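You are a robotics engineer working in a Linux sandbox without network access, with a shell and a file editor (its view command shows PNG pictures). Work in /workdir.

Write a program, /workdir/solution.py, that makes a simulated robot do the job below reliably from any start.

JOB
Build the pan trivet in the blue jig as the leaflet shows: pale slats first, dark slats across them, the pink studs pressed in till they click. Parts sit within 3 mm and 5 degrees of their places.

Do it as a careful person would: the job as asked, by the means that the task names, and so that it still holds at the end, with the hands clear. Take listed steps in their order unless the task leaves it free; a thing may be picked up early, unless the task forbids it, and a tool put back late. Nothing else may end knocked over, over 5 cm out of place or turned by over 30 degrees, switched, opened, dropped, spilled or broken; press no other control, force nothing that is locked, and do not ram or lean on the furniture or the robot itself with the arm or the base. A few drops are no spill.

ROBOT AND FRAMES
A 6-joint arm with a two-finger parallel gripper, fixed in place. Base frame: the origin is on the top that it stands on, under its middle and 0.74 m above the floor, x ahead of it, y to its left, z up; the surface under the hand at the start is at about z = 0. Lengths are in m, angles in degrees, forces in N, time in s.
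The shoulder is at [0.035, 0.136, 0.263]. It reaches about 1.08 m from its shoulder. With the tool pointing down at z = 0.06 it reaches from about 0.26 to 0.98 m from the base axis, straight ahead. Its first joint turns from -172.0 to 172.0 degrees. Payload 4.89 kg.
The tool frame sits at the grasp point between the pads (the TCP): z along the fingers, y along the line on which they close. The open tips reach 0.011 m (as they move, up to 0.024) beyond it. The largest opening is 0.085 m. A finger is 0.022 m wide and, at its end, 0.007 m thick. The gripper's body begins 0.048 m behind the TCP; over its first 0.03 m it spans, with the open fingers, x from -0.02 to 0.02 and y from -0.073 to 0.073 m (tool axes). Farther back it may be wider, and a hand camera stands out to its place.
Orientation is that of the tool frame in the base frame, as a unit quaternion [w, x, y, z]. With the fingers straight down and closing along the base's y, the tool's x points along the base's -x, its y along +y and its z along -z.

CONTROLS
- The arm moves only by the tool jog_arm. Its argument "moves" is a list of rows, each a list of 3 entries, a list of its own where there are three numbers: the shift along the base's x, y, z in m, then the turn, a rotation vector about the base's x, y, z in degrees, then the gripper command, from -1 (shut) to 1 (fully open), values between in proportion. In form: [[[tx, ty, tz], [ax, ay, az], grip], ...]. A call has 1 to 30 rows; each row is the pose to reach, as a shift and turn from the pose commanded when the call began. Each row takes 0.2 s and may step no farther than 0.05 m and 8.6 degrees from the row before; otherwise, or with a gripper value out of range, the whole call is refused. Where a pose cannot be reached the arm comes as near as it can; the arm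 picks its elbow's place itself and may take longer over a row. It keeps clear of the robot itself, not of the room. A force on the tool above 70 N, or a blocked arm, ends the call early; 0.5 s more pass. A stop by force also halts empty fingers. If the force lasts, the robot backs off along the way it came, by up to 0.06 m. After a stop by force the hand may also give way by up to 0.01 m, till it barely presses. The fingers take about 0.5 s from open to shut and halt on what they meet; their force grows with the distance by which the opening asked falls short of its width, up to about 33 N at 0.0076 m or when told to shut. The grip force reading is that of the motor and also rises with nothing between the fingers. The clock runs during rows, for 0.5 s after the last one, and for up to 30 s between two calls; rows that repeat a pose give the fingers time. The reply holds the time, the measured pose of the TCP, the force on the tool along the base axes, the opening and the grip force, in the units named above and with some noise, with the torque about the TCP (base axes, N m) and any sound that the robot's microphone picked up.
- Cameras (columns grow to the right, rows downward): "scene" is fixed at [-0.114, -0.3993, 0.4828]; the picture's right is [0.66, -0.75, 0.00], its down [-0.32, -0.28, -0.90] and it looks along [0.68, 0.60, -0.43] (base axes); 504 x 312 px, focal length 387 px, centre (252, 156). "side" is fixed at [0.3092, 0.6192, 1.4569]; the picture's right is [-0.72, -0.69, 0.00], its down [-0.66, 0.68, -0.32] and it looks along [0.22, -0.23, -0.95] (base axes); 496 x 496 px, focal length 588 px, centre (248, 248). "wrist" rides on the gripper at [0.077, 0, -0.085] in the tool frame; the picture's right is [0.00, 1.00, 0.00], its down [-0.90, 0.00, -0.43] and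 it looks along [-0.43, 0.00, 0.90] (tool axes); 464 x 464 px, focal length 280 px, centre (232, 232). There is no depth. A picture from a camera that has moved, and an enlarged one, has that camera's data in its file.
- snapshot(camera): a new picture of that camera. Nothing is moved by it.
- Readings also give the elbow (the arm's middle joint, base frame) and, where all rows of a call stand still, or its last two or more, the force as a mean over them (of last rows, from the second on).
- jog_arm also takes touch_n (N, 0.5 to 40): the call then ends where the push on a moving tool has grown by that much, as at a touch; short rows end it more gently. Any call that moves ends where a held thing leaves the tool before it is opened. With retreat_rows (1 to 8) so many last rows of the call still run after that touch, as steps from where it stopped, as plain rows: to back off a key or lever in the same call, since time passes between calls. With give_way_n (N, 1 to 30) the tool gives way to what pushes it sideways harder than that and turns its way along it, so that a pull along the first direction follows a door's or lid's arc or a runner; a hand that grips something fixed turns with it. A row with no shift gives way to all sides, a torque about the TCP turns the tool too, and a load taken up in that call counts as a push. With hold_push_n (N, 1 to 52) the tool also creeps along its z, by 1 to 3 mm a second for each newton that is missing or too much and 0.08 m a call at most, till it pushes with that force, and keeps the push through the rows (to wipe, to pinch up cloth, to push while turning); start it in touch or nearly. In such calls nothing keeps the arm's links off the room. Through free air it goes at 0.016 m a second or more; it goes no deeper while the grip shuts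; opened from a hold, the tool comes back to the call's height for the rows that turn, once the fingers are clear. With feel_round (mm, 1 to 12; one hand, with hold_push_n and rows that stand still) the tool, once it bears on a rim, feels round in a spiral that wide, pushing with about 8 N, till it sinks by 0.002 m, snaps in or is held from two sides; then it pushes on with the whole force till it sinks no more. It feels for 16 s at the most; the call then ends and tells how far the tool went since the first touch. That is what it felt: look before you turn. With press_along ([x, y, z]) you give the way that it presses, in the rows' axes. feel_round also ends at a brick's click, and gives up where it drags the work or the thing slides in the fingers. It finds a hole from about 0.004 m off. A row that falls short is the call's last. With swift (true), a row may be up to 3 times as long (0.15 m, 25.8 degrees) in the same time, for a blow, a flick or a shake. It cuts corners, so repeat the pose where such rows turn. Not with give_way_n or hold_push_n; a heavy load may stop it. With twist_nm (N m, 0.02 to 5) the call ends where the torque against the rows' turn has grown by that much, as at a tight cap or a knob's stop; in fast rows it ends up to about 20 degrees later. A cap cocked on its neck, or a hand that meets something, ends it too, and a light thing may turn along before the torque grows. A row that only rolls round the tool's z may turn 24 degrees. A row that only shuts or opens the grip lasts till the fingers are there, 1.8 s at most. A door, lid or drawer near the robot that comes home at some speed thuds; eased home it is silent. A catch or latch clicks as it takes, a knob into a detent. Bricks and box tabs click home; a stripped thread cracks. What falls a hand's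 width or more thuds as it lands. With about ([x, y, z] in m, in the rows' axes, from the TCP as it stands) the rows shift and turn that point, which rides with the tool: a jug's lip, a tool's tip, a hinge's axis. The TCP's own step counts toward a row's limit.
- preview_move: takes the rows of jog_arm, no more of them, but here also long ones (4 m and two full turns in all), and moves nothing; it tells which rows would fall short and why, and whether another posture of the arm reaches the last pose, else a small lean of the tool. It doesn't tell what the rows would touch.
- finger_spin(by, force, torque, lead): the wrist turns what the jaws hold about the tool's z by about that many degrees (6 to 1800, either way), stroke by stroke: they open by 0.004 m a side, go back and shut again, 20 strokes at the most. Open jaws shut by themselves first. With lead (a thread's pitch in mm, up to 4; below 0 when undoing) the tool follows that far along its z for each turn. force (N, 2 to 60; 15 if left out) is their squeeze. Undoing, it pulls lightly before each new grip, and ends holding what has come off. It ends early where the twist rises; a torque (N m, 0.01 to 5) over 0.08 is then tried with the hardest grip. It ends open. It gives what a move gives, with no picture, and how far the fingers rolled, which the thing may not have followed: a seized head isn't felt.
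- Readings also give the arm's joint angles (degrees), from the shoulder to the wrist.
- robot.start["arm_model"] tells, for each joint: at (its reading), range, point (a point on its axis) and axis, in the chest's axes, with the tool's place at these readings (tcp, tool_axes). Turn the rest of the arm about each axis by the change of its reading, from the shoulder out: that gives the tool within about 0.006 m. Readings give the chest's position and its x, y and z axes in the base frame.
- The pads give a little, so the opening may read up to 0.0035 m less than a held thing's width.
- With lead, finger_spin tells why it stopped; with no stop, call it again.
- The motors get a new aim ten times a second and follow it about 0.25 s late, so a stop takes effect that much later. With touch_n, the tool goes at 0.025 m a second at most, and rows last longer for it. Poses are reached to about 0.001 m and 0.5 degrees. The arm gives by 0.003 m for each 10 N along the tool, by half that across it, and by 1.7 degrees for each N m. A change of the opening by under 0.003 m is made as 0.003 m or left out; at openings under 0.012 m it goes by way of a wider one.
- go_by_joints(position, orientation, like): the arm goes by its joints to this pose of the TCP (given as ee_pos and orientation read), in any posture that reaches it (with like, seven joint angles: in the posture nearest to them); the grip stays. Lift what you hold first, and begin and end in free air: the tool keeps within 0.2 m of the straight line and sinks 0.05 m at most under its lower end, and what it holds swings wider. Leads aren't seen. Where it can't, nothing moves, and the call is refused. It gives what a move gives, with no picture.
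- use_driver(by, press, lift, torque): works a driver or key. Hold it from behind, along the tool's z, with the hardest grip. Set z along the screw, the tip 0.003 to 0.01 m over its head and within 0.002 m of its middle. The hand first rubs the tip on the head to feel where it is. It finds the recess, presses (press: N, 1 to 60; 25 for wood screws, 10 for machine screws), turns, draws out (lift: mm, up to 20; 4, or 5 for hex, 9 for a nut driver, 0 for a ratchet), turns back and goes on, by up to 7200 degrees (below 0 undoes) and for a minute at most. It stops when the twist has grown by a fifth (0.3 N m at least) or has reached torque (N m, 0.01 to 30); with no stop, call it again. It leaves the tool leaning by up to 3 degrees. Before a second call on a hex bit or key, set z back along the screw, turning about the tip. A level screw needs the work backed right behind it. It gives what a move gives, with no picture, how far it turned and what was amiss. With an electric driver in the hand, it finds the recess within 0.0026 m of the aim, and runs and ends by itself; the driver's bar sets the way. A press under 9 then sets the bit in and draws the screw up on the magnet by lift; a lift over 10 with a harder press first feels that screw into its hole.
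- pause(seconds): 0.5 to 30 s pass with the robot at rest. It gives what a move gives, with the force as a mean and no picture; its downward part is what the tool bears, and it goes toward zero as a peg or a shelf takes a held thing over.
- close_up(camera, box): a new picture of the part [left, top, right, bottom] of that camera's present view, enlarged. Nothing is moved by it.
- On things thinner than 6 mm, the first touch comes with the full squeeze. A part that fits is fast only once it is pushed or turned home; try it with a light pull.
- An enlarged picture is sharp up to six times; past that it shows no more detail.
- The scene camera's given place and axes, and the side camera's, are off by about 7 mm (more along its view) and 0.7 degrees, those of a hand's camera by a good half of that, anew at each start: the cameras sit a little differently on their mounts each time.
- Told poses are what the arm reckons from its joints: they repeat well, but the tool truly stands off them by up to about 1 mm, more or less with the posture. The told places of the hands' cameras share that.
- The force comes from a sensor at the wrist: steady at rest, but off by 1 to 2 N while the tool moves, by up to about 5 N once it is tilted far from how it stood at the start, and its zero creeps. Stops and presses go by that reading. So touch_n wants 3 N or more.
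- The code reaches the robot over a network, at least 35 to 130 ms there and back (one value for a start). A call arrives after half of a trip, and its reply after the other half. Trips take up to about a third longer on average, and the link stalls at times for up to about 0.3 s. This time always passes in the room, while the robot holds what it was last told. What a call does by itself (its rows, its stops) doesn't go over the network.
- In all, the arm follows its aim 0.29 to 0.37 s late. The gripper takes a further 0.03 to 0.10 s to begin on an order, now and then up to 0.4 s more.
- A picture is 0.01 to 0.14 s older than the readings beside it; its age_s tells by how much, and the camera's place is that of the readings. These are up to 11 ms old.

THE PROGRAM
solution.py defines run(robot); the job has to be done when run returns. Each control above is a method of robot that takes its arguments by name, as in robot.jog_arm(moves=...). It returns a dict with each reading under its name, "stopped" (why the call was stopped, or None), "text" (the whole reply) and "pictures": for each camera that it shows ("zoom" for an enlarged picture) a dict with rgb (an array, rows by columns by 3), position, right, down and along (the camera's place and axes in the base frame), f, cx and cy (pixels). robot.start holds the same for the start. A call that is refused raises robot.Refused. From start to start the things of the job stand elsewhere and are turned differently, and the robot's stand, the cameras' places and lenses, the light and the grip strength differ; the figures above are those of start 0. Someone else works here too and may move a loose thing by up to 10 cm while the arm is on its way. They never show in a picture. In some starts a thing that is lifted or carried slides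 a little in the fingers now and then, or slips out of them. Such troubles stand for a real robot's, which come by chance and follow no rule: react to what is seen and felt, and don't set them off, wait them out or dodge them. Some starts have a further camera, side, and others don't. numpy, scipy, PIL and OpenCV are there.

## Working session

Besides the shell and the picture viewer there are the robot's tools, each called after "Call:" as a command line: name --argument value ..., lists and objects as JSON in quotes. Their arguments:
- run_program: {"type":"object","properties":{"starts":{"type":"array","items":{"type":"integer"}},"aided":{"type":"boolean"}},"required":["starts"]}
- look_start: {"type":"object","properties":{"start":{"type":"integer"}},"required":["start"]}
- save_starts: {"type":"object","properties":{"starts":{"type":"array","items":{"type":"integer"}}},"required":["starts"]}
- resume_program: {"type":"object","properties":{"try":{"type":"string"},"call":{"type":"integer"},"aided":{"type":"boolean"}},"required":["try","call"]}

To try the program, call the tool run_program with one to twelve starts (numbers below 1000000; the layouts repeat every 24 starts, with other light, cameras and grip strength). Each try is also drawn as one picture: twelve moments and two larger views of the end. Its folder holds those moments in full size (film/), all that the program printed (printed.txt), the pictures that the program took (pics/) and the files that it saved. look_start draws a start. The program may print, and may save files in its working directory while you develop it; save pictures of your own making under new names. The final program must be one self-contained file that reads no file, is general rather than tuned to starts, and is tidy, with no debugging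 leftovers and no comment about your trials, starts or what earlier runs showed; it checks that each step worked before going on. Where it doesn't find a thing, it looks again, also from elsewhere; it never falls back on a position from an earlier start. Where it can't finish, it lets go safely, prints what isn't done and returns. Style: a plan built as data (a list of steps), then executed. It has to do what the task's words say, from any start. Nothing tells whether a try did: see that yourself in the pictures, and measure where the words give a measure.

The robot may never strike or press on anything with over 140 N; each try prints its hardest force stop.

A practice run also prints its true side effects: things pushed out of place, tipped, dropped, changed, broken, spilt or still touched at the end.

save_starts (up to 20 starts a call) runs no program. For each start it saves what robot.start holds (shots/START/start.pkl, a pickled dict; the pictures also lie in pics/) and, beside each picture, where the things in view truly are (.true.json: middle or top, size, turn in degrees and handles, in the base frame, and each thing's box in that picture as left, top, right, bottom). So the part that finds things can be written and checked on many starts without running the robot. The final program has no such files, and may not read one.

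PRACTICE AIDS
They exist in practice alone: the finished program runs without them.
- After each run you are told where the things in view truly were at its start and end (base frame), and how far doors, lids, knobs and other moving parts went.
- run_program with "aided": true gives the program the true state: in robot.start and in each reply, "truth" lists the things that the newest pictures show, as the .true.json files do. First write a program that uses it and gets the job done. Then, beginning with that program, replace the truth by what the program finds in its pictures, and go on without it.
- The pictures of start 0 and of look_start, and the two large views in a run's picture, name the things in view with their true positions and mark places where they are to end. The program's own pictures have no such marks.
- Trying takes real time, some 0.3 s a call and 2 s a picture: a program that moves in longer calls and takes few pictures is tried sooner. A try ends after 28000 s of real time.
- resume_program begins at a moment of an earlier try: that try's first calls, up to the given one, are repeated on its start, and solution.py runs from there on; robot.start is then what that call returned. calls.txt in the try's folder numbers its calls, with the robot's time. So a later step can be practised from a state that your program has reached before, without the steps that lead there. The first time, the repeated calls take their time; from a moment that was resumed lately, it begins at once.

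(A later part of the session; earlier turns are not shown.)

View /workdir/dev/a.png

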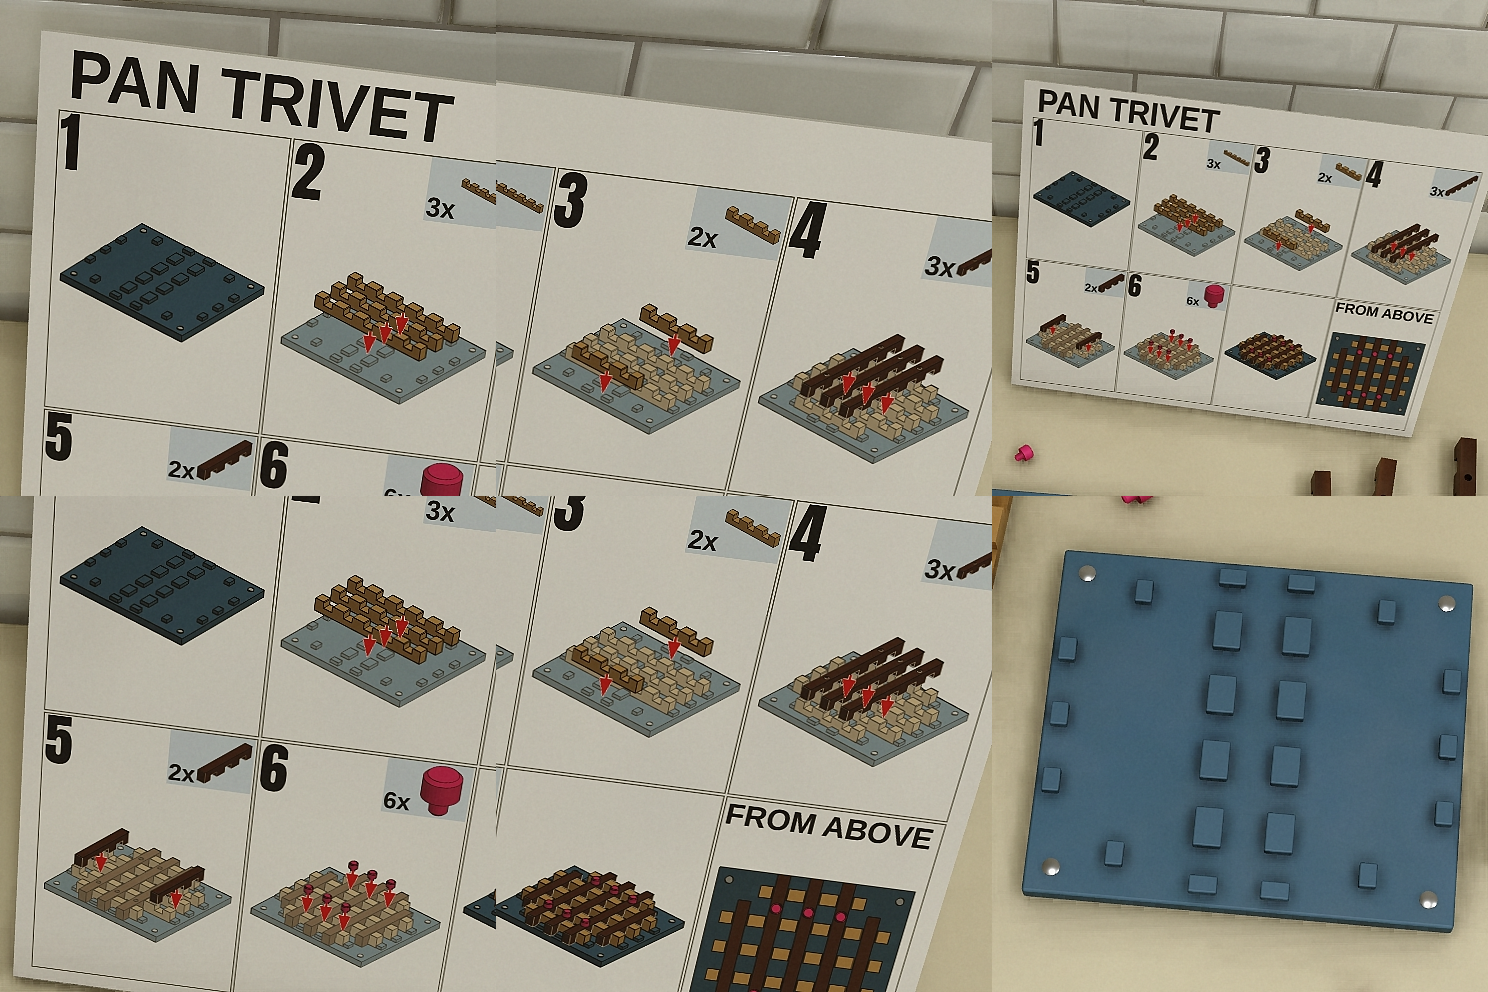

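```bash
cd /workdir; cat > dev/lib0.py <<'E'
import numpy as np, pickle, math
from scipy.spatial.transform import Rotation as Ro
def Rq(q): return Ro.from_quat([q[1],q[2],q[3],q[0]]).as_matrix()
def Rz(d): return Ro.from_euler('z',d,degrees=True).as_matrix()
def Ry(d): return Ro.from_euler('y',d,degrees=True).as_matrix()
def Rx(d): return Ro.from_euler('x',d,degrees=True).as_matrix()
R0=np.diag([-1.,1,-1])
def down(yaw,tilt=0): return Rz(yaw)@Ry(tilt)@R0
class Arm:
    def __init__(s,robot):
        s.r=robot; s.last=robot.start; s.g=1.0; s.log=[]
    @property
    def p(s): return np.array(s.last['ee_pos'])
    @property
    def R(s): return Rq(s.last['orientation'])
    def go(s,p=None,R=None,g=None,step=0.04,astep=7,hold=1,**kw):
        if g is not None: s.g=g
        d=np.zeros(3) if p is None else np.array(p)-s.p
        w=np.zeros(3) if R is None else Ro.from_matrix(R@s.R.T).as_rotvec(degrees=True)
        n=max(1,math.ceil(np.linalg.norm(d)/step),math.ceil(np.linalg.norm(w)/astep))
        k=math.ceil(n/28); n=math.ceil(n/k)
        for j in range(k):
            rows=[[list(d/k*(i+1)/n),list(w/k*(i+1)/n),s.g] for i in range(n)]
            if j==k-1: rows+=[rows[-1]]*hold
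            s.last=s.r.jog_arm(moves=rows,**kw)
            if s.last['stopped']: print('stopped',s.last['stopped']); break
        return s.last
    def snap(s,tag='',box=None,cam='wrist'):
        r=s.r.snapshot(camera=cam) if box is None else s.r.close_up(camera=cam,box=box)
        pic=r['pictures'][cam if box is None else 'zoom']
        s.log.append(dict(tag=tag,pic=pic,p=s.p,R=s.R,last={k:v for k,v in s.last.items() if k not in('pictures',)},keys=list(r)))
        return pic
    def save(s): pickle.dump(s.log,open('log.pkl','wb'))
def cam_pose(target,dist,yaw,tilt):
    R=down(yaw,tilt); al=R@np.array([-0.432,0,0.9018])
    c=np.array(target)-al*dist
    return c-R@np.array([0.077,0,-0.085]),R
E
cat > solution.py <<'E'
import sys; sys.path.insert(0,'/workdir/dev')
from lib0 import *
def run(robot):
    a=Arm(robot)
    J=[0.60,-0.175,0.008]
    def view(t,d,yaw,tilt,tag,box=None):
        p,R=cam_pose(t,d,yaw,tilt)
        a.go(p,R,hold=2); 
        print(tag,np.round((a.p-p)*1000,2),np.round(Ro.from_matrix(R@a.R.T).as_rotvec(degrees=True),2),a.last['joint angles'],a.last['force'])
        a.snap(tag,box)
    view(J,0.26,45,0,'jig')
    view(J,0.24,45,25.6,'jig')
    view(J,0.26,-45,0,'jig')
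    view(J,0.26,-135,0,'jig')
    view(J,0.26,135,0,'jig') if 0 else None
    view(J,0.36,-45,0,'jig')
    view(J,0.26,0,-15,'jig')
    view([0.538,-0.003,0.011],0.2,-49,-15,'pale')
    a.snap('palez',[170,170,294,294])
    view([0.538,-0.003,0.011],0.17,-49,25.6,'pale')
    a.snap('palez',[170,170,294,294])
    view([0.637,-0.024,0.008],0.2,45,25.6,'stud',[193,193,271,271])
    view([0.53,-0.349,0.008],0.2,45,25.6,'stud',[193,193,271,271])
    view([0.704,-0.442,0.012],0.2,45,25.6,'rack',[140,140,324,324])
    view([0.704,-0.442,0.012],0.2,45,-15,'rack',[140,140,324,324])
    view([0.782,-0.315,0.011],0.2,-43,-15,'dark')
    a.snap('darkz',[170,170,294,294])
    view([0.782,-0.315,0.011],0.17,-43,25.6,'dark')
    a.snap('darkz',[170,170,294,294])
    print(a.log[-1]['keys'],a.log[-2]['keys'])
    a.snap('scene',cam='scene')
    a.save()
E
```

```text
(no output)
```

Call:
run_program --starts '[22]'

```text
start 22: the program ran to its end; ended at 45 s after 33 calls; force stops 0; side effects: none; picture: runs/004_start22/film.png
truly, at the start (base frame, m): long pale slat middle [0.538, -0.003, 0.011], turned 41.0 degrees; short pale slat middle [0.439, -0.041, 0.011], turned 45.0 degrees; long pale slat middle [0.447, 0.06, 0.011], turned 43.0 degrees; long pale slat middle [0.395, 0.073, 0.011], turned 46.0 degrees; short pale slat middle [0.374, 0.17, 0.011], turned -130.0 degrees; short dark slat middle [0.702, -0.302, 0.011], turned 36.0 degrees; long dark slat middle [0.782, -0.315, 0.011], turned 47.0 degrees; long dark slat middle [0.832, -0.336, 0.011], turned 38.0 degrees; short dark slat middle [0.827, -0.41, 0.011], turned 45.0 degrees; long dark slat middle [0.917, -0.378, 0.011], turned 43.0 degrees; silicone stud middle [0.164, 0.099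, 0.008], turned 91.0 degrees; silicone stud middle [0.505, 0.035, 0.008], turned 15.0 degrees; silicone stud middle [0.53, -0.349, 0.008], turned 177.0 degrees; silicone stud middle [0.637, -0.024, 0.008], turned 174.0 degrees; silicone stud middle [0.704, -0.442, 0.013], turned -45.0 degrees; silicone stud middle [0.92, -0.457, 0.008], turned -40.0 degrees
truly, at the end (base frame, m): long pale slat middle [0.538, -0.003, 0.011], turned 41.0 degrees; short pale slat middle [0.439, -0.041, 0.011], turned 45.0 degrees; long pale slat middle [0.447, 0.06, 0.011], turned 43.0 degrees; long pale slat middle [0.395, 0.073, 0.011], turned 46.0 degrees; short pale slat middle [0.374, 0.17, 0.011], turned -130.0 degrees; short dark slat middle [0.702, -0.302, 0.011], turned 36.0 degrees; long dark slat middle [0.782, -0.315, 0.011], turned 47.0 degrees; long dark slat middle [0.832, -0.336, 0.011], turned 38.0 degrees; short dark slat middle [0.827, -0.41, 0.011], turned 45.0 degrees; long dark slat middle [0.917, -0.378, 0.011], turned 43.0 degrees; silicone stud middle [0.164, 0.099, 0.008], turned 91.0 degrees; silicone stud middle [0.505, 0.035, 0.008], turned 15.0 degrees; silicone stud middle [0.53, -0.349, 0.008], turned 177.0 degrees; silicone stud middle [0.637, -0.024, 0.008], turned 174.0 degrees; silicone stud middle [0.704, -0.442, 0.013], turned -45.0 degrees; silicone stud middle [0.92, -0.457, 0.008], turned -40.0 degrees
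jig [-0.22 -0.22 -0.27] [ 0.21  0.09 -0.03] [-35.2, 19.9, 0.0, 112.3, 132.4, 90.1, -80.3] [-0.4, 0.2, -0.3]
jig [0.46 0.36 0.24] [ 0.06 -0.01  0.12] [-19.0, 32.0, 0.0, 96.9, 117.0, 112.9, -61.5] [-1.0, -0.6, 1.0]
jig [-0.22 -0.08  0.23] [-0.11  0.04 -0.33] [-30.8, 18.1, 0.0, 114.9, 133.0, 89.9, 13.9] [-0.1, -0.4, -0.4]
jig [-0.28 -0.58 -0.17] [ 0.04 -0.11 -0.03] [-28.2, 23.6, 0.0, 106.6, 130.1, 90.0, 106.8] [-0.7, -0.5, -0.1]
jig [ 0.02  0.58 -0.05] [-0.06  0.15  0.18] [-29.4, 5.5, 0.0, 114.6, 120.2, 90.0, 15.8] [-0.3, -0.1, -0.3]
jig [ 0.   -0.4   0.07] [ 0.08 -0.07  0.24] [-41.0, 13.0, 0.0, 131.7, 156.1, 80.4, -39.9] [-0.4, 0.7, 0.1]
pale [-0.05  0.02  0.02] [-0.08  0.05 -0.28] [-9.1, 17.8, 0.0, 136.5, 166.0, 99.4, 38.7] [-0.5, -0.4, 0.9]
pale [ 0.03  0.1  -0.16] [ 0.08 -0.1   0.05] [-24.0, 30.8, 0.0, 109.0, 116.2, 79.6, 22.9] [0.0, 0.0, -0.2]
stud [0.66 0.16 0.14] [-0.31 -0.19 -0.16] [-5.3, 38.8, 0.0, 90.4, 112.1, 109.2, -47.6] [-0.5, -0.7, 0.5]
stud [-0.64 -0.14 -0.16] [ 0.09  0.37 -0.16] [-36.5, 34.5, 0.0, 103.3, 134.2, 115.2, -80.7] [-0.6, -0.3, 0.7]
rack [-0.04 -0.24  0.14] [0.16 0.18 0.34] [-34.4, 56.3, 0.0, 59.4, 110.6, 115.1, -77.9] [-0.9, -0.4, 0.5]
rack [0.57 0.17 0.72] [ 0.03 -0.06 -0.06] [-51.5, 49.2, 0.0, 71.7, 119.2, 75.2, -96.8] [-0.2, 0.7, 0.0]
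dark [-0.61  0.38 -0.48] [-0.25 -0.09 -0.08] [-32.1, 43.9, 0.0, 87.7, 146.1, 92.6, 10.6] [-0.5, -0.3, 0.3]
dark [-1.93  0.62 -0.36] [0.11 0.47 0.09] [-34.9, 84.6, 0.0, 1.2, 60.9, 86.4, 7.3] [0.2, 0.0, -0.9]
['stopped', 'text', '3.74 times; it has an f, cx and cy of its own', 'pictures'] ['stopped', 'text', 'taken', 'pictures']
```

```bash
cd /workdir; cat > dev/sheet.py <<'E'
import sys,pickle,cv2,numpy as np
run=sys.argv[1]; idx=[int(i) for i in sys.argv[2].split(',')]; cols=int(sys.argv[3]); sc=float(sys.argv[4]) if len(sys.argv)>4 else 1
L=pickle.load(open(f'runs/{run}/log.pkl','rb'))
ims=[]
for i in idx:
    im=cv2.resize(L[i]['pic']['rgb'],(int(464*sc),int(464*sc)),interpolation=cv2.INTER_CUBIC); cv2.putText(im,f"{i} {L[i]['tag']}",(5,20),0,0.6,(255,0,0),2); ims.append(im)
while len(ims)%cols: ims.append(ims[0]*0)
cv2.imwrite('dev/a.png',np.vstack([np.hstack(ims[i:i+cols]) for i in range(0,len(ims),cols)])[:,:,::-1])
E
python3 dev/sheet.py 004_start22 0,1,2,3,4,5,6,7,8,9,10,11,12,13,14,15,16,17 5 0.85
```

```text
(no output)
```

View /workdir/dev/a.png

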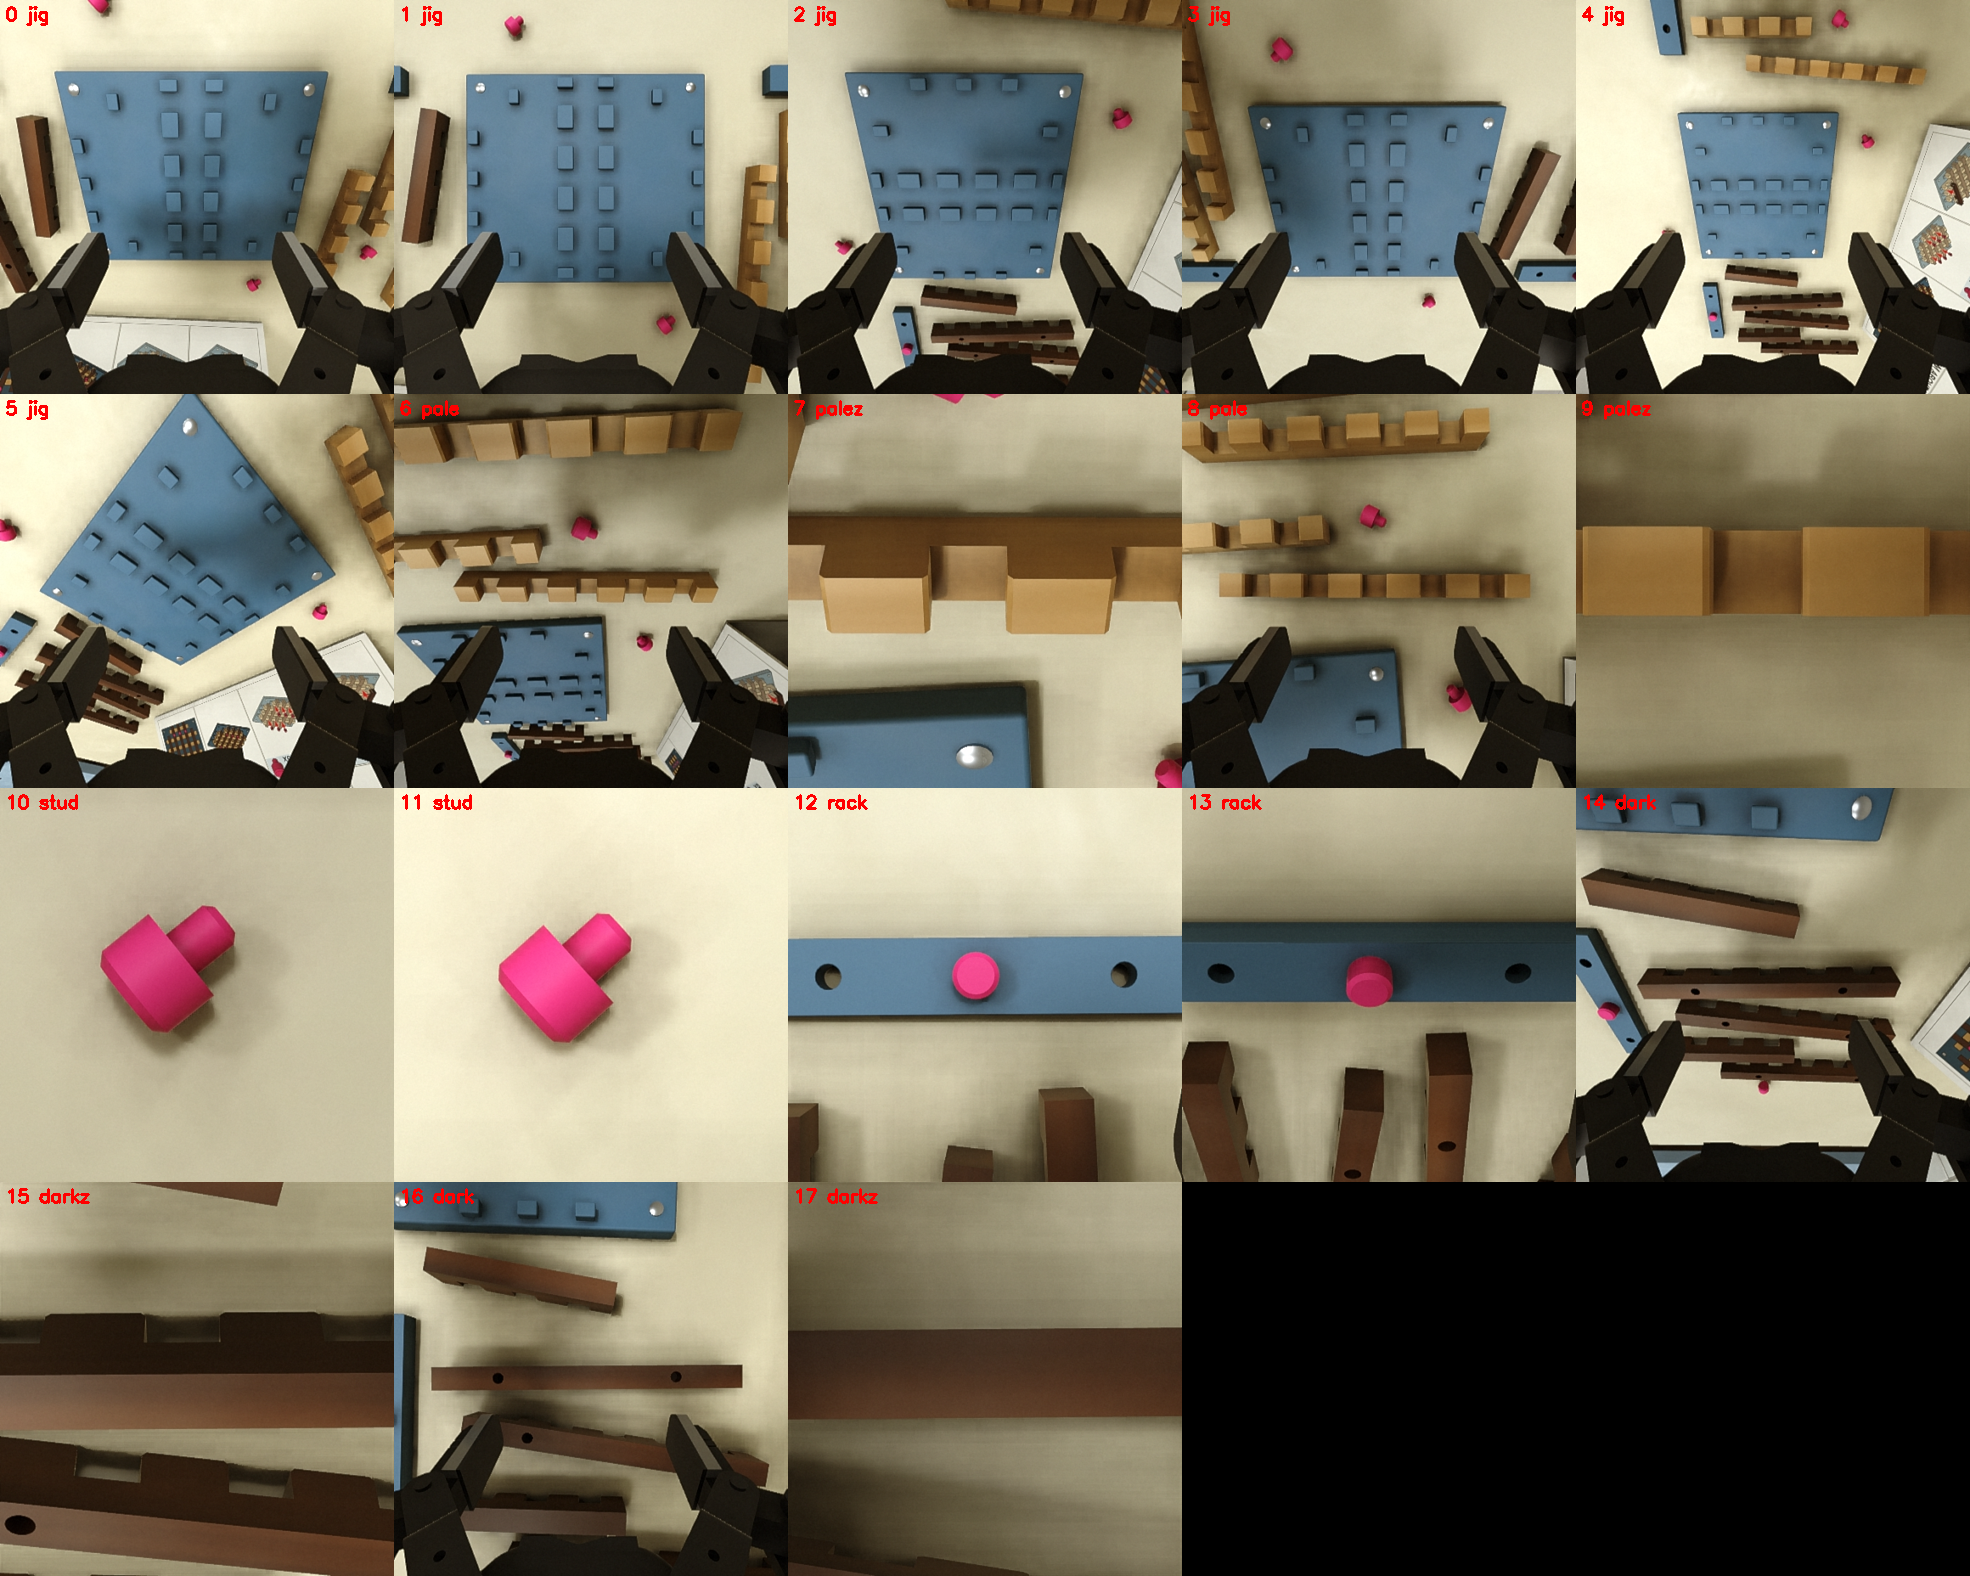

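```bash
cd /workdir; python3 dev/sheet.py 004_start22 1,5 2 2
```

```text
(no output)
```

View /workdir/dev/a.png

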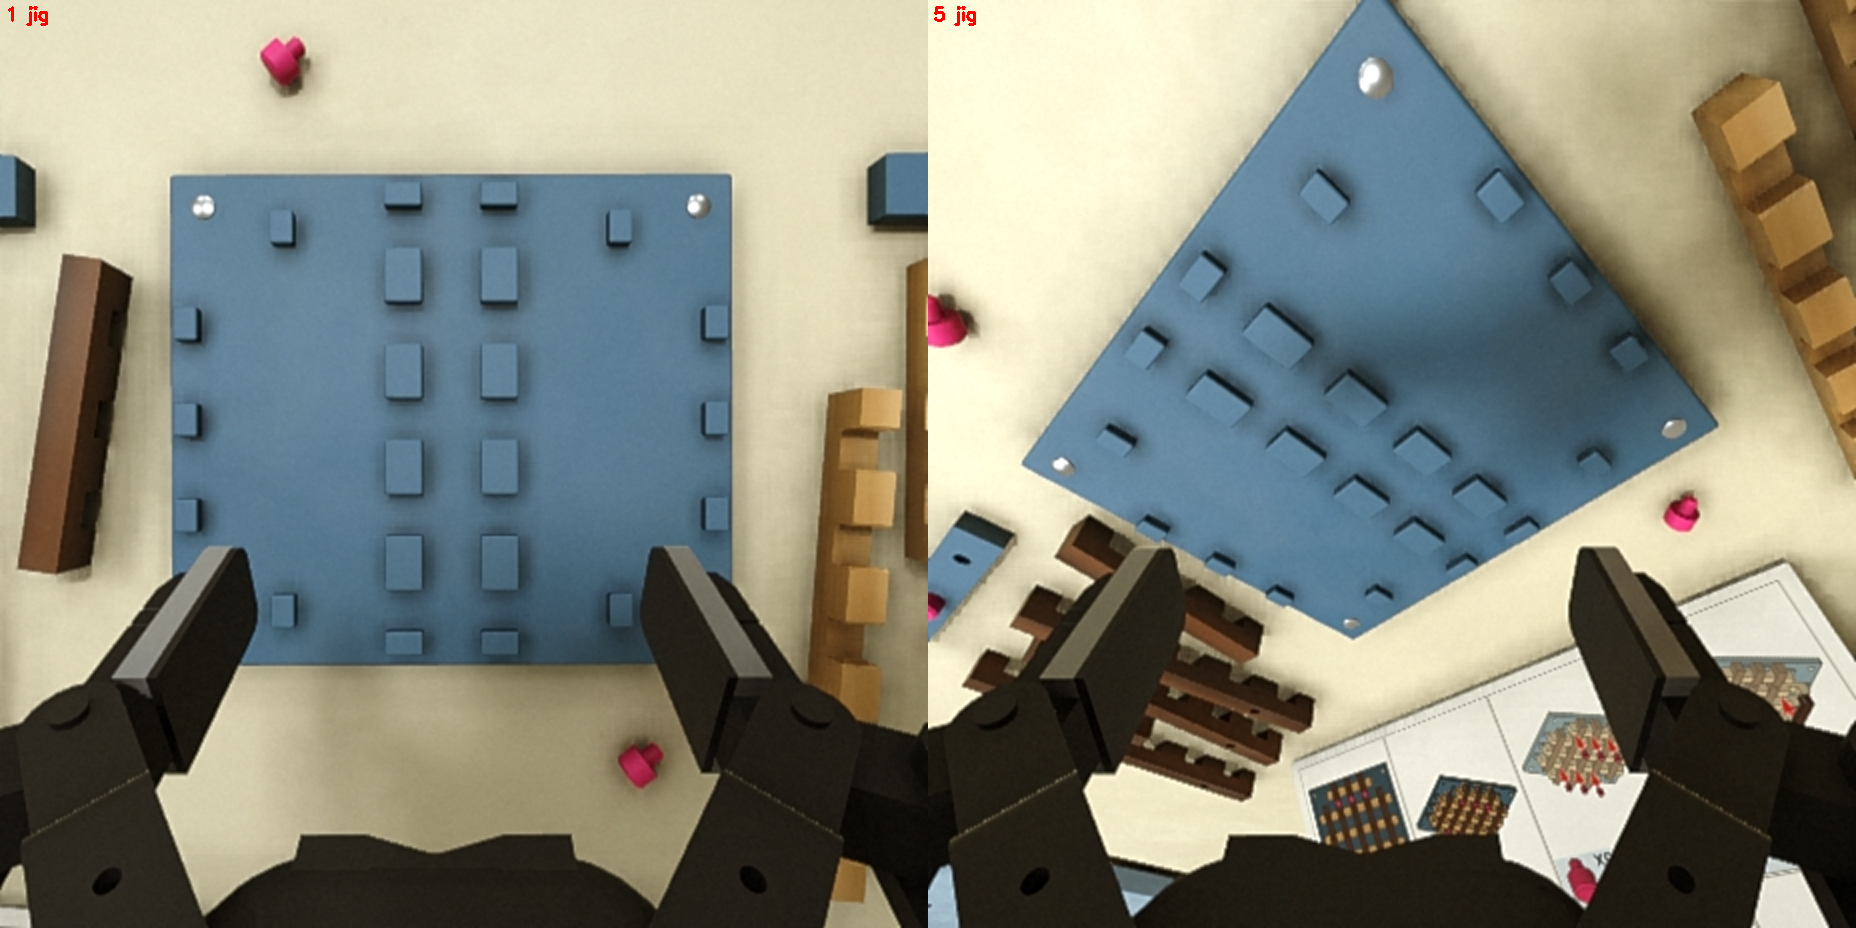

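```bash
cd /workdir; python3 - <<'E'
import pickle,numpy as np,sys
sys.path.insert(0,'dev')
from lib0 import *
np.set_printoptions(precision=4,suppress=True,linewidth=150)
L=pickle.load(open('runs/004_start22/log.pkl','rb'))
for l in L[:-1]:
    c=l['pic']; Rc=np.array([c['right'],c['down'],c['along']]).T
    print(l['R'].T@(c['position']-l['p']), l['R'].T@c['along'], l['R'].T@c['right'],c['f'],c['cx'],c['cy'],c['age_s'])
for s in range(8):
    d=pickle.load(open(f'shots/{s}/start.pkl','rb')); c=d['pictures']['wrist']; R=Rq(d['orientation'])
    print(s,R.T@(c['position']-d['ee_pos']), R.T@c['along'], R.T@c['right'])
E
```

```text
[ 0.0768 -0.0008 -0.0843] [-0.4298 -0.0002  0.9029] [0.0011 1.     0.0007] 280.2 232.0 232.0 0.028
[ 0.0766 -0.0008 -0.0839] [-0.4306 -0.0009  0.9025] [0.0002 1.     0.0012] 280.2 232.0 232.0 0.052
[ 0.0761  0.0001 -0.084 ] [-0.4325 -0.0004  0.9017] [-0.0004  1.      0.0002] 280.2 232.0 232.0 0.055
[ 0.0769  0.001  -0.0842] [-0.4297  0.0001  0.9029] [-0.0001  1.0001 -0.0002] 280.2 232.0 232.0 0.048
[ 0.0759  0.0002 -0.0841] [-0.4313 -0.0012  0.9023] [0.0004 1.     0.0015] 280.2 232.0 232.0 0.038
[ 0.0764 -0.0005 -0.0839] [-0.4301 -0.0005  0.9028] [0.0011 1.     0.0013] 280.2 232.0 232.0 0.029
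[ 0.0762  0.0003 -0.0839] [-0.4311  0.0006  0.9022] [-0.0004  1.     -0.0009] 280.2 232.0 232.0 0.043
[ 0.0762  0.0003 -0.0839] [-0.4311  0.0007  0.9022] [-0.0003  1.     -0.001 ] 1048.6 232.0 232.0 0.05
[ 0.0758  0.0001 -0.0846] [-0.4313 -0.0001  0.9022] [0.0001 1.0001 0.0001] 280.2 232.0 232.0 0.027
[ 0.0758  0.0001 -0.0845] [-0.4314 -0.0001  0.9022] [0.0002 1.     0.0001] 1048.6 232.0 232.0 0.047
[ 0.0765 -0.0009 -0.0841] [-0.4297 -0.0014  0.903 ] [-0.0005  1.      0.0012] 1666.9 232.0 232.0 0.037
[ 0.0763 -0.0009 -0.0843] [-0.4292 -0.0009  0.9032] [-0.0009  1.      0.0006] 1666.9 232.0 232.0 0.026
[ 0.0764 -0.0011 -0.0845] [-0.4308  0.0006  0.9025] [ 0.0001  1.     -0.0005] 706.6 232.0 232.0 0.036
[ 0.0767 -0.0009 -0.084 ] [-0.4294 -0.0005  0.9031] [0.0013 1.     0.0011] 706.6 232.0 232.0 0.047
[ 0.0761  0.0001 -0.084 ] [-0.4309 -0.0007  0.9024] [-0.0005  0.9999  0.0005] 280.2 232.0 232.0 0.033
[ 0.0761  0.0001 -0.0841] [-0.4309 -0.0005  0.9024] [-0.0004  0.9999  0.0004] 1048.6 232.0 232.0 0.05
[ 0.076   0.0002 -0.0844] [-0.4319 -0.0011  0.902 ] [0.0007 1.     0.0015] 280.2 232.0 232.0 0.034
[ 0.076   0.0003 -0.0844] [-0.4319 -0.0011  0.902 ] [0.0007 1.     0.0016] 1048.6 232.0 232.0 0.031
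0 [ 0.0775 -0.0003 -0.0843] [-0.432   0.0002  0.9018] [0.001  1.     0.0002]
1 [ 0.0768  0.0009 -0.0841] [-0.4313  0.      0.9022] [-0.0019  1.     -0.001 ]
2 [ 0.0762 -0.     -0.0817] [-0.4307  0.0006  0.9025] [-0.0006  1.     -0.001 ]
3 [ 0.0775 -0.0008 -0.0842] [-0.4303 -0.0007  0.9026] [-0.0018  1.     -0.0002]
4 [ 0.0774 -0.0005 -0.0844] [-0.4294  0.0016  0.9031] [-0.0005  1.     -0.0021]
5 [ 0.0756  0.0001 -0.0839] [-0.4313 -0.0004  0.9022] [-0.0005  1.      0.0003]
6 [ 0.0761 -0.0009 -0.084 ] [-0.4298 -0.0031  0.9029] [-0.0014  1.      0.0028]
7 [ 0.0772 -0.0005 -0.0841] [-0.4294  0.0027  0.9031] [-0.0001  1.     -0.0029]
```

```bash
cd /workdir; cat > dev/vis0.py <<'E'
import numpy as np, cv2, pickle
from scipy.spatial.transform import Rotation as Ro
def rot(v): return Ro.from_rotvec(v).as_matrix()
CAM_P=np.array([0.077,0,-0.085])
_a=np.radians(25.5)
CAM_R=np.array([[0,1,0],[-np.cos(_a),0,-np.sin(_a)],[-np.sin(_a),0,np.cos(_a)]]).T
class View:
    def __init__(s,pic,p=None):
        s.rgb=pic['rgb']; s.f,s.cx,s.cy=pic['f'],pic['cx'],pic['cy']
        u,_,vt=np.linalg.svd(np.array([pic['right'],pic['down'],pic['along']]).T); s.R0=u@vt
        s.c0=np.array(pic['position'])
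        if p is not None: s.c0=p+s.R0@CAM_R.T@CAM_P
        s.img=cv2.GaussianBlur(s.rgb.astype(np.float32),(0,0),0.6)
        s.mount(np.zeros(6))
    def mount(s,m):
        s.R=s.R0@rot(m[3:]); s.c=s.c0+s.R0@m[:3]
    def project(s,P):
        q=(P-s.c)@s.R
        return q[...,:2]/q[...,2:]*s.f+[s.cx-0.5,s.cy-0.5]
    def plane(s,uv,z):
        uv=np.array(uv,float); d=np.concatenate([(uv-[s.cx-0.5,s.cy-0.5])/s.f,np.ones(uv.shape[:-1]+(1,))],-1)@s.R.T
        return s.c+d*((z-s.c[2])/d[...,2:])
def match(v,P,T,reach):
    uv=v.project(P); t=v.project(P+T*1e-3)-uv; t/=np.linalg.norm(t,axis=1,keepdims=True)+1e-9
    n=np.stack([-t[:,1],t[:,0]],1)
    s=np.arange(-reach-1,reach+1.01,0.5)
    prof=0
    for k in(-1,0,1):
        g=(uv[:,None]+n[:,None]*s[None,:,None]+k*t[:,None]).astype(np.float32)
        prof=prof+cv2.remap(v.img,g[...,0],g[...,1],cv2.INTER_CUBIC)/3
    G=np.linalg.norm(prof[:,2:]-prof[:,:-2],axis=2); s=s[1:-1]
    i=np.argmax(G[:,1:-1],1)+1; r=np.arange(len(i))
    a,b,c=G[r,i-1],G[r,i],G[r,i+1]
    off=s[i]+0.5*0.5*(a-c)/np.minimum(a-2*b+c,-1e-6)
    ok=(b>=a)&(b>=c)&(uv.min(1)>reach)&(uv.max(1)<463-reach)
    return uv+n*off[:,None],n,b*ok
E
cat > dev/fitjig0.py <<'E'
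import sys; sys.path.insert(0,'dev')
from vis0 import *
from scipy.optimize import least_squares
np.set_printoptions(precision=2,suppress=True,linewidth=150)
L=pickle.load(open('runs/004_start22/log.pkl','rb'))
for usep in (0,1):
  V=[View(L[i]['pic'],L[i]['p'] if usep else None) for i in (0,1,2,3,4,5,6,8)]
  c=V[1].plane([[85.5,87.5],[365.5,87.5],[365.5,331.5]],0.01); print(c)
  x=np.r_[(c[0]+c[2])[:2]/2,np.radians(-45),0.236,0.206,0.010,0.0,np.zeros(6)]
  def pts(x,U):
    R=rot([0,0,x[2]]); P=np.stack([U[:,0]*x[3]/2,U[:,1]*x[4]/2,np.where(U[:,2]>0,x[5],x[6])],1)
    return P@R.T+[x[0],x[1],0]
  for reach in (10,6,3,2,2):
    M=[]
    for v in V:
        v.mount(x[7:]); U=[];T=[]; R=rot([0,0,x[2]]); cl=(v.c-[x[0],x[1],0])@R
        for ax in(0,1):
            for sg in(-1,1):
                top=0 if sg*cl[ax]>x[3+ax]/2 else 1
                for t in np.linspace(-.95,.95,60):
                    u=[0,0,top]; u[ax]=sg; u[1-ax]=t; U.append(u); T.append(R[:,1-ax])
        U=np.array(U,float); uv,n,w=match(v,pts(x,U),np.array(T),reach)
        ok=(w>12)&((uv[:,1]<265)|((abs(uv[:,0]-226)<90)&(uv[:,1]<410)))
        M.append((v,U[ok],uv[ok],n[ok]))
    def res(x):
        o=[]
        for v,U,uv,n in M:
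            v.mount(x[7:]); o.append(((v.project(pts(x,U))-uv)*n).sum(1))
        return o
    x=least_squares(lambda x:np.concatenate(res(x)),x,loss='cauchy',f_scale=0.3,x_scale=0.001).x
  print(x[:2]*1000,np.degrees(x[2]),x[3:7]*1000,x[7:10]*1000,np.degrees(x[10:]))
  print([round(float(np.median(abs(r))),2) for r in res(x)])
  if not usep: pickle.dump(x,open('dev/x22.pkl','wb'))
E
python3 dev/fitjig0.py
```

```text
[[ 0.6  -0.35  0.01]
 [ 0.43 -0.18  0.01]
 [ 0.58 -0.04  0.01]]
[ 591.5  -187.45] -46.08786444571597 [241.26 211.14   9.94  -0.1 ] [ 4.96  2.79 -3.56] [-0.31 -0.32  1.11]
[0.09, 0.21, 0.11, 0.14, 0.23, 0.26, 0.36, 0.11]
[[ 0.6  -0.35  0.01]
 [ 0.43 -0.18  0.01]
 [ 0.58 -0.03  0.01]]
[ 590.85 -186.79] -46.08254021178477 [241.29 211.19  10.49   0.42] [ 5.    2.73 -3.22] [-0.32 -0.31  1.1 ]
[0.08, 0.2, 0.12, 0.14, 0.22, 0.27, 0.22, 0.13]
```

```bash
cd /workdir; cat > solution.py <<'E'
import sys; sys.path.insert(0,'/workdir/dev')
from lib0 import *
def run(robot):
    a=Arm(robot)
    J=np.array([0.5915,-0.1875,0.0]); RJ=Rz(-46.09)
    def w(x,y,z): return J+RJ@np.array([x,y,z])/1000
    def view(t,d,yaw,tilt,tag,box=None):
        p,R=cam_pose(t,d,yaw,tilt)
        a.go(p,R,hold=2); 
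        a.snap(tag,box)
    Z=[150,150,314,314]
    for yaw in (44,-46,-136):
        view(w(0,0,10),0.27,yaw,0,'cal')
    view(w(0,0,10),0.27,-46,25,'cal')
    view(w(0,0,10),0.27,44,-20,'cal')
    view(w(0,0,15),0.16,44,25.5,'mid',Z)
    view(w(0,75,15),0.16,44,25.5,'y75',Z)
    view(w(90,60,15),0.16,44,25.5,'corner',Z)
    view(w(20,0,15),0.18,-46,-25,'lowview',Z)
    view(w(100,0,15),0.18,44,-25,'lowview',Z)
    # touch plate, lug and table with shut fingers
    for (x,y,z) in ((65,0,10),(20,20,15),(0,-150,0)):
        R=down(44)
        a.go(w(x,y,z+60),R,g=-1,hold=4)
        a.go(w(x,y,z+30),R)
        r=a.go(w(x,y,z+18),R,step=0.001,touch_n=4)
        print((x,y,z),r['text'])
        r=robot.pause(seconds=0.5); a.last=r; print(r['ee_pos'],r['force'])
        a.go(a.p+[0,0,0.04])
    a.go(w(0,-170,70),down(-15),g=-1,hold=4); a.snap('shut')
    def zoom(cam,P,h):
        c=robot.start['pictures'][cam]; q=np.array([c['right'],c['down'],c['along']])@(P-c['position'])
        u,v=q[:2]/q[2]*c['f']+[c['cx'],c['cy']]; k=h*c['f']/q[2]
        a.snap(cam,[int(u-k),int(v-k),int(u+k),int(v+k)],cam)
    P=w(0,-170,70)
    for yaw,g in ((0,-0.5),(-90,-0.5),(-90,1)):
        a.go(P,down(yaw),g=g,hold=4); a.snap('g'); print(a.last['gripper_width'])
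        zoom('scene',P+[0,0,0.10],0.15); zoom('scene',P+[0,0,0.03],0.07)
    a.save()
E
```

```text
(no output)
```

Call:
run_program --starts '[22]'

```text
start 22: the program ran to its end; ended at 71 s after 49 calls; force stops 0; side effects: none; picture: runs/005_start22/film.png
truly, at the start (base frame, m): long pale slat middle [0.538, -0.003, 0.011], turned 41.0 degrees; short pale slat middle [0.439, -0.041, 0.011], turned 45.0 degrees; long pale slat middle [0.447, 0.06, 0.011], turned 43.0 degrees; long pale slat middle [0.395, 0.073, 0.011], turned 46.0 degrees; short pale slat middle [0.374, 0.17, 0.011], turned -130.0 degrees; short dark slat middle [0.702, -0.302, 0.011], turned 36.0 degrees; long dark slat middle [0.782, -0.315, 0.011], turned 47.0 degrees; long dark slat middle [0.832, -0.336, 0.011], turned 38.0 degrees; short dark slat middle [0.827, -0.41, 0.011], turned 45.0 degrees; long dark slat middle [0.917, -0.378, 0.011], turned 43.0 degrees; silicone stud middle [0.164, 0.099, 0.008], turned 91.0 degrees; silicone stud middle [0.505, 0.035, 0.008], turned 15.0 degrees; silicone stud middle [0.53, -0.349, 0.008], turned 177.0 degrees; silicone stud middle [0.637, -0.024, 0.008], turned 174.0 degrees; silicone stud middle [0.704, -0.442, 0.013], turned -45.0 degrees; silicone stud middle [0.92, -0.457, 0.008], turned -40.0 degrees
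truly, at the end (base frame, m): long pale slat middle [0.538, -0.003, 0.011], turned 41.0 degrees; short pale slat middle [0.439, -0.041, 0.011], turned 45.0 degrees; long pale slat middle [0.447, 0.06, 0.011], turned 43.0 degrees; long pale slat middle [0.395, 0.073, 0.011], turned 46.0 degrees; short pale slat middle [0.374, 0.17, 0.011], turned -130.0 degrees; short dark slat middle [0.702, -0.302, 0.011], turned 36.0 degrees; long dark slat middle [0.782, -0.315, 0.011], turned 47.0 degrees; long dark slat middle [0.832, -0.336, 0.011], turned 38.0 degrees; short dark slat middle [0.827, -0.41, 0.011], turned 45.0 degrees; long dark slat middle [0.917, -0.378, 0.011], turned 43.0 degrees; silicone stud middle [0.164, 0.099, 0.008], turned 91.0 degrees; silicone stud middle [0.505, 0.035, 0.008], turned 15.0 degrees; silicone stud middle [0.53, -0.349, 0.008], turned 177.0 degrees; silicone stud middle [0.637, -0.024, 0.008], turned 174.0 degrees; silicone stud middle [0.704, -0.442, 0.013], turned -45.0 degrees; silicone stud middle [0.92, -0.457, 0.008], turned -40.0 degrees
stopped stopped in row 8: the force on the tool changed by as much as was asked; the commanded pose now lies on the row's line, as far along as the tool got
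(65, 0, 10) time_s: 39.7
ee_pos: [0.6368, -0.2341, 0.0359]
orientation: [0.0, -0.376, 0.927, -0.001]
force: [-0.4, 0.3, 1.2]
ft_torque: [-0.01, -0.04, 0.02]
gripper_width: 0.0
grip_force: 24.4
joint angles: [-34.5, 39.6, 0.0, 103.3, 142.9, 90.0, -78.7]
elbow: [0.2871, -0.148, 0.59]
joints allow a turn about the tool's z of: [250.0, -90.0]
chest position: [-0.0001, -0.0001, 0.2631]
chest axes: [[1.0, 0.0, 0.0], [0.0, 1.0, 0.0], [0.0, 0.0, 1.0]]
stopped in row 8: the force on the tool changed by as much as was asked; the commanded pose now lies on the row's line, as far along as the tool got
[0.6368, -0.2341, 0.0359] [-0.3, 0.0, 0.9]
stopped stopped in row 6: the force on the tool changed by as much as was asked; the commanded pose now lies on the row's line, as far along as the tool got
(20, 20, 15) time_s: 47.1
ee_pos: [0.6191, -0.1885, 0.0417]
orientation: [0.0, -0.376, 0.927, -0.001]
force: [-0.1, -0.5, 0.4]
ft_torque: [0.07, -0.04, 0.02]
gripper_width: 0.0
grip_force: 24.9
joint angles: [-31.7, 36.2, 0.0, 109.1, 145.3, 90.1, -75.9]
elbow: [0.2771, -0.126, 0.6059]
joints allow a turn about the tool's z of: [250.0, -100.0]
chest position: [-0.0001, -0.0001, 0.2631]
chest axes: [[1.0, 0.0, 0.0], [0.0, 1.0, 0.0], [0.0, 0.0, 1.0]]
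stopped in row 6: the force on the tool changed by as much as was asked; the commanded pose now lies on the row's line, as far along as the tool got
[0.6191, -0.1885, 0.0417] [-0.1, -0.4, 0.1]
stopped stopped in row 9: the force on the tool changed by as much as was asked; the commanded pose now lies on the row's line, as far along as the tool got
(0, -150, 0) time_s: 55.8
ee_pos: [0.4833, -0.2919, 0.0238]
orientation: [-0.001, -0.376, 0.926, 0.0]
force: [0.1, 0.2, 0.7]
ft_torque: [-0.02, 0.01, 0.02]
gripper_width: 0.0
grip_force: 24.7
joint angles: [-49.7, 32.7, 0.0, 122.1, 154.8, 90.1, -93.8]
elbow: [0.2139, -0.171, 0.6209]
joints allow a turn about the tool's z of: [260.0, -80.0]
chest position: [-0.0001, -0.0001, 0.2631]
chest axes: [[1.0, 0.0, 0.0], [0.0, 1.0, 0.0], [0.0, 0.0, 1.0]]
stopped in row 9: the force on the tool changed by as much as was asked; the commanded pose now lies on the row's line, as far along as the tool got
[0.4833, -0.2919, 0.0238] [-0.1, 0.1, 0.7]
0.0207
0.0207
0.0853
```

```bash
cd /workdir; python3 dev/sheet.py 005_start22 5,6,7,8,9,10,11,12,13,15,16,18 4 1
```

```text
(no output)
```

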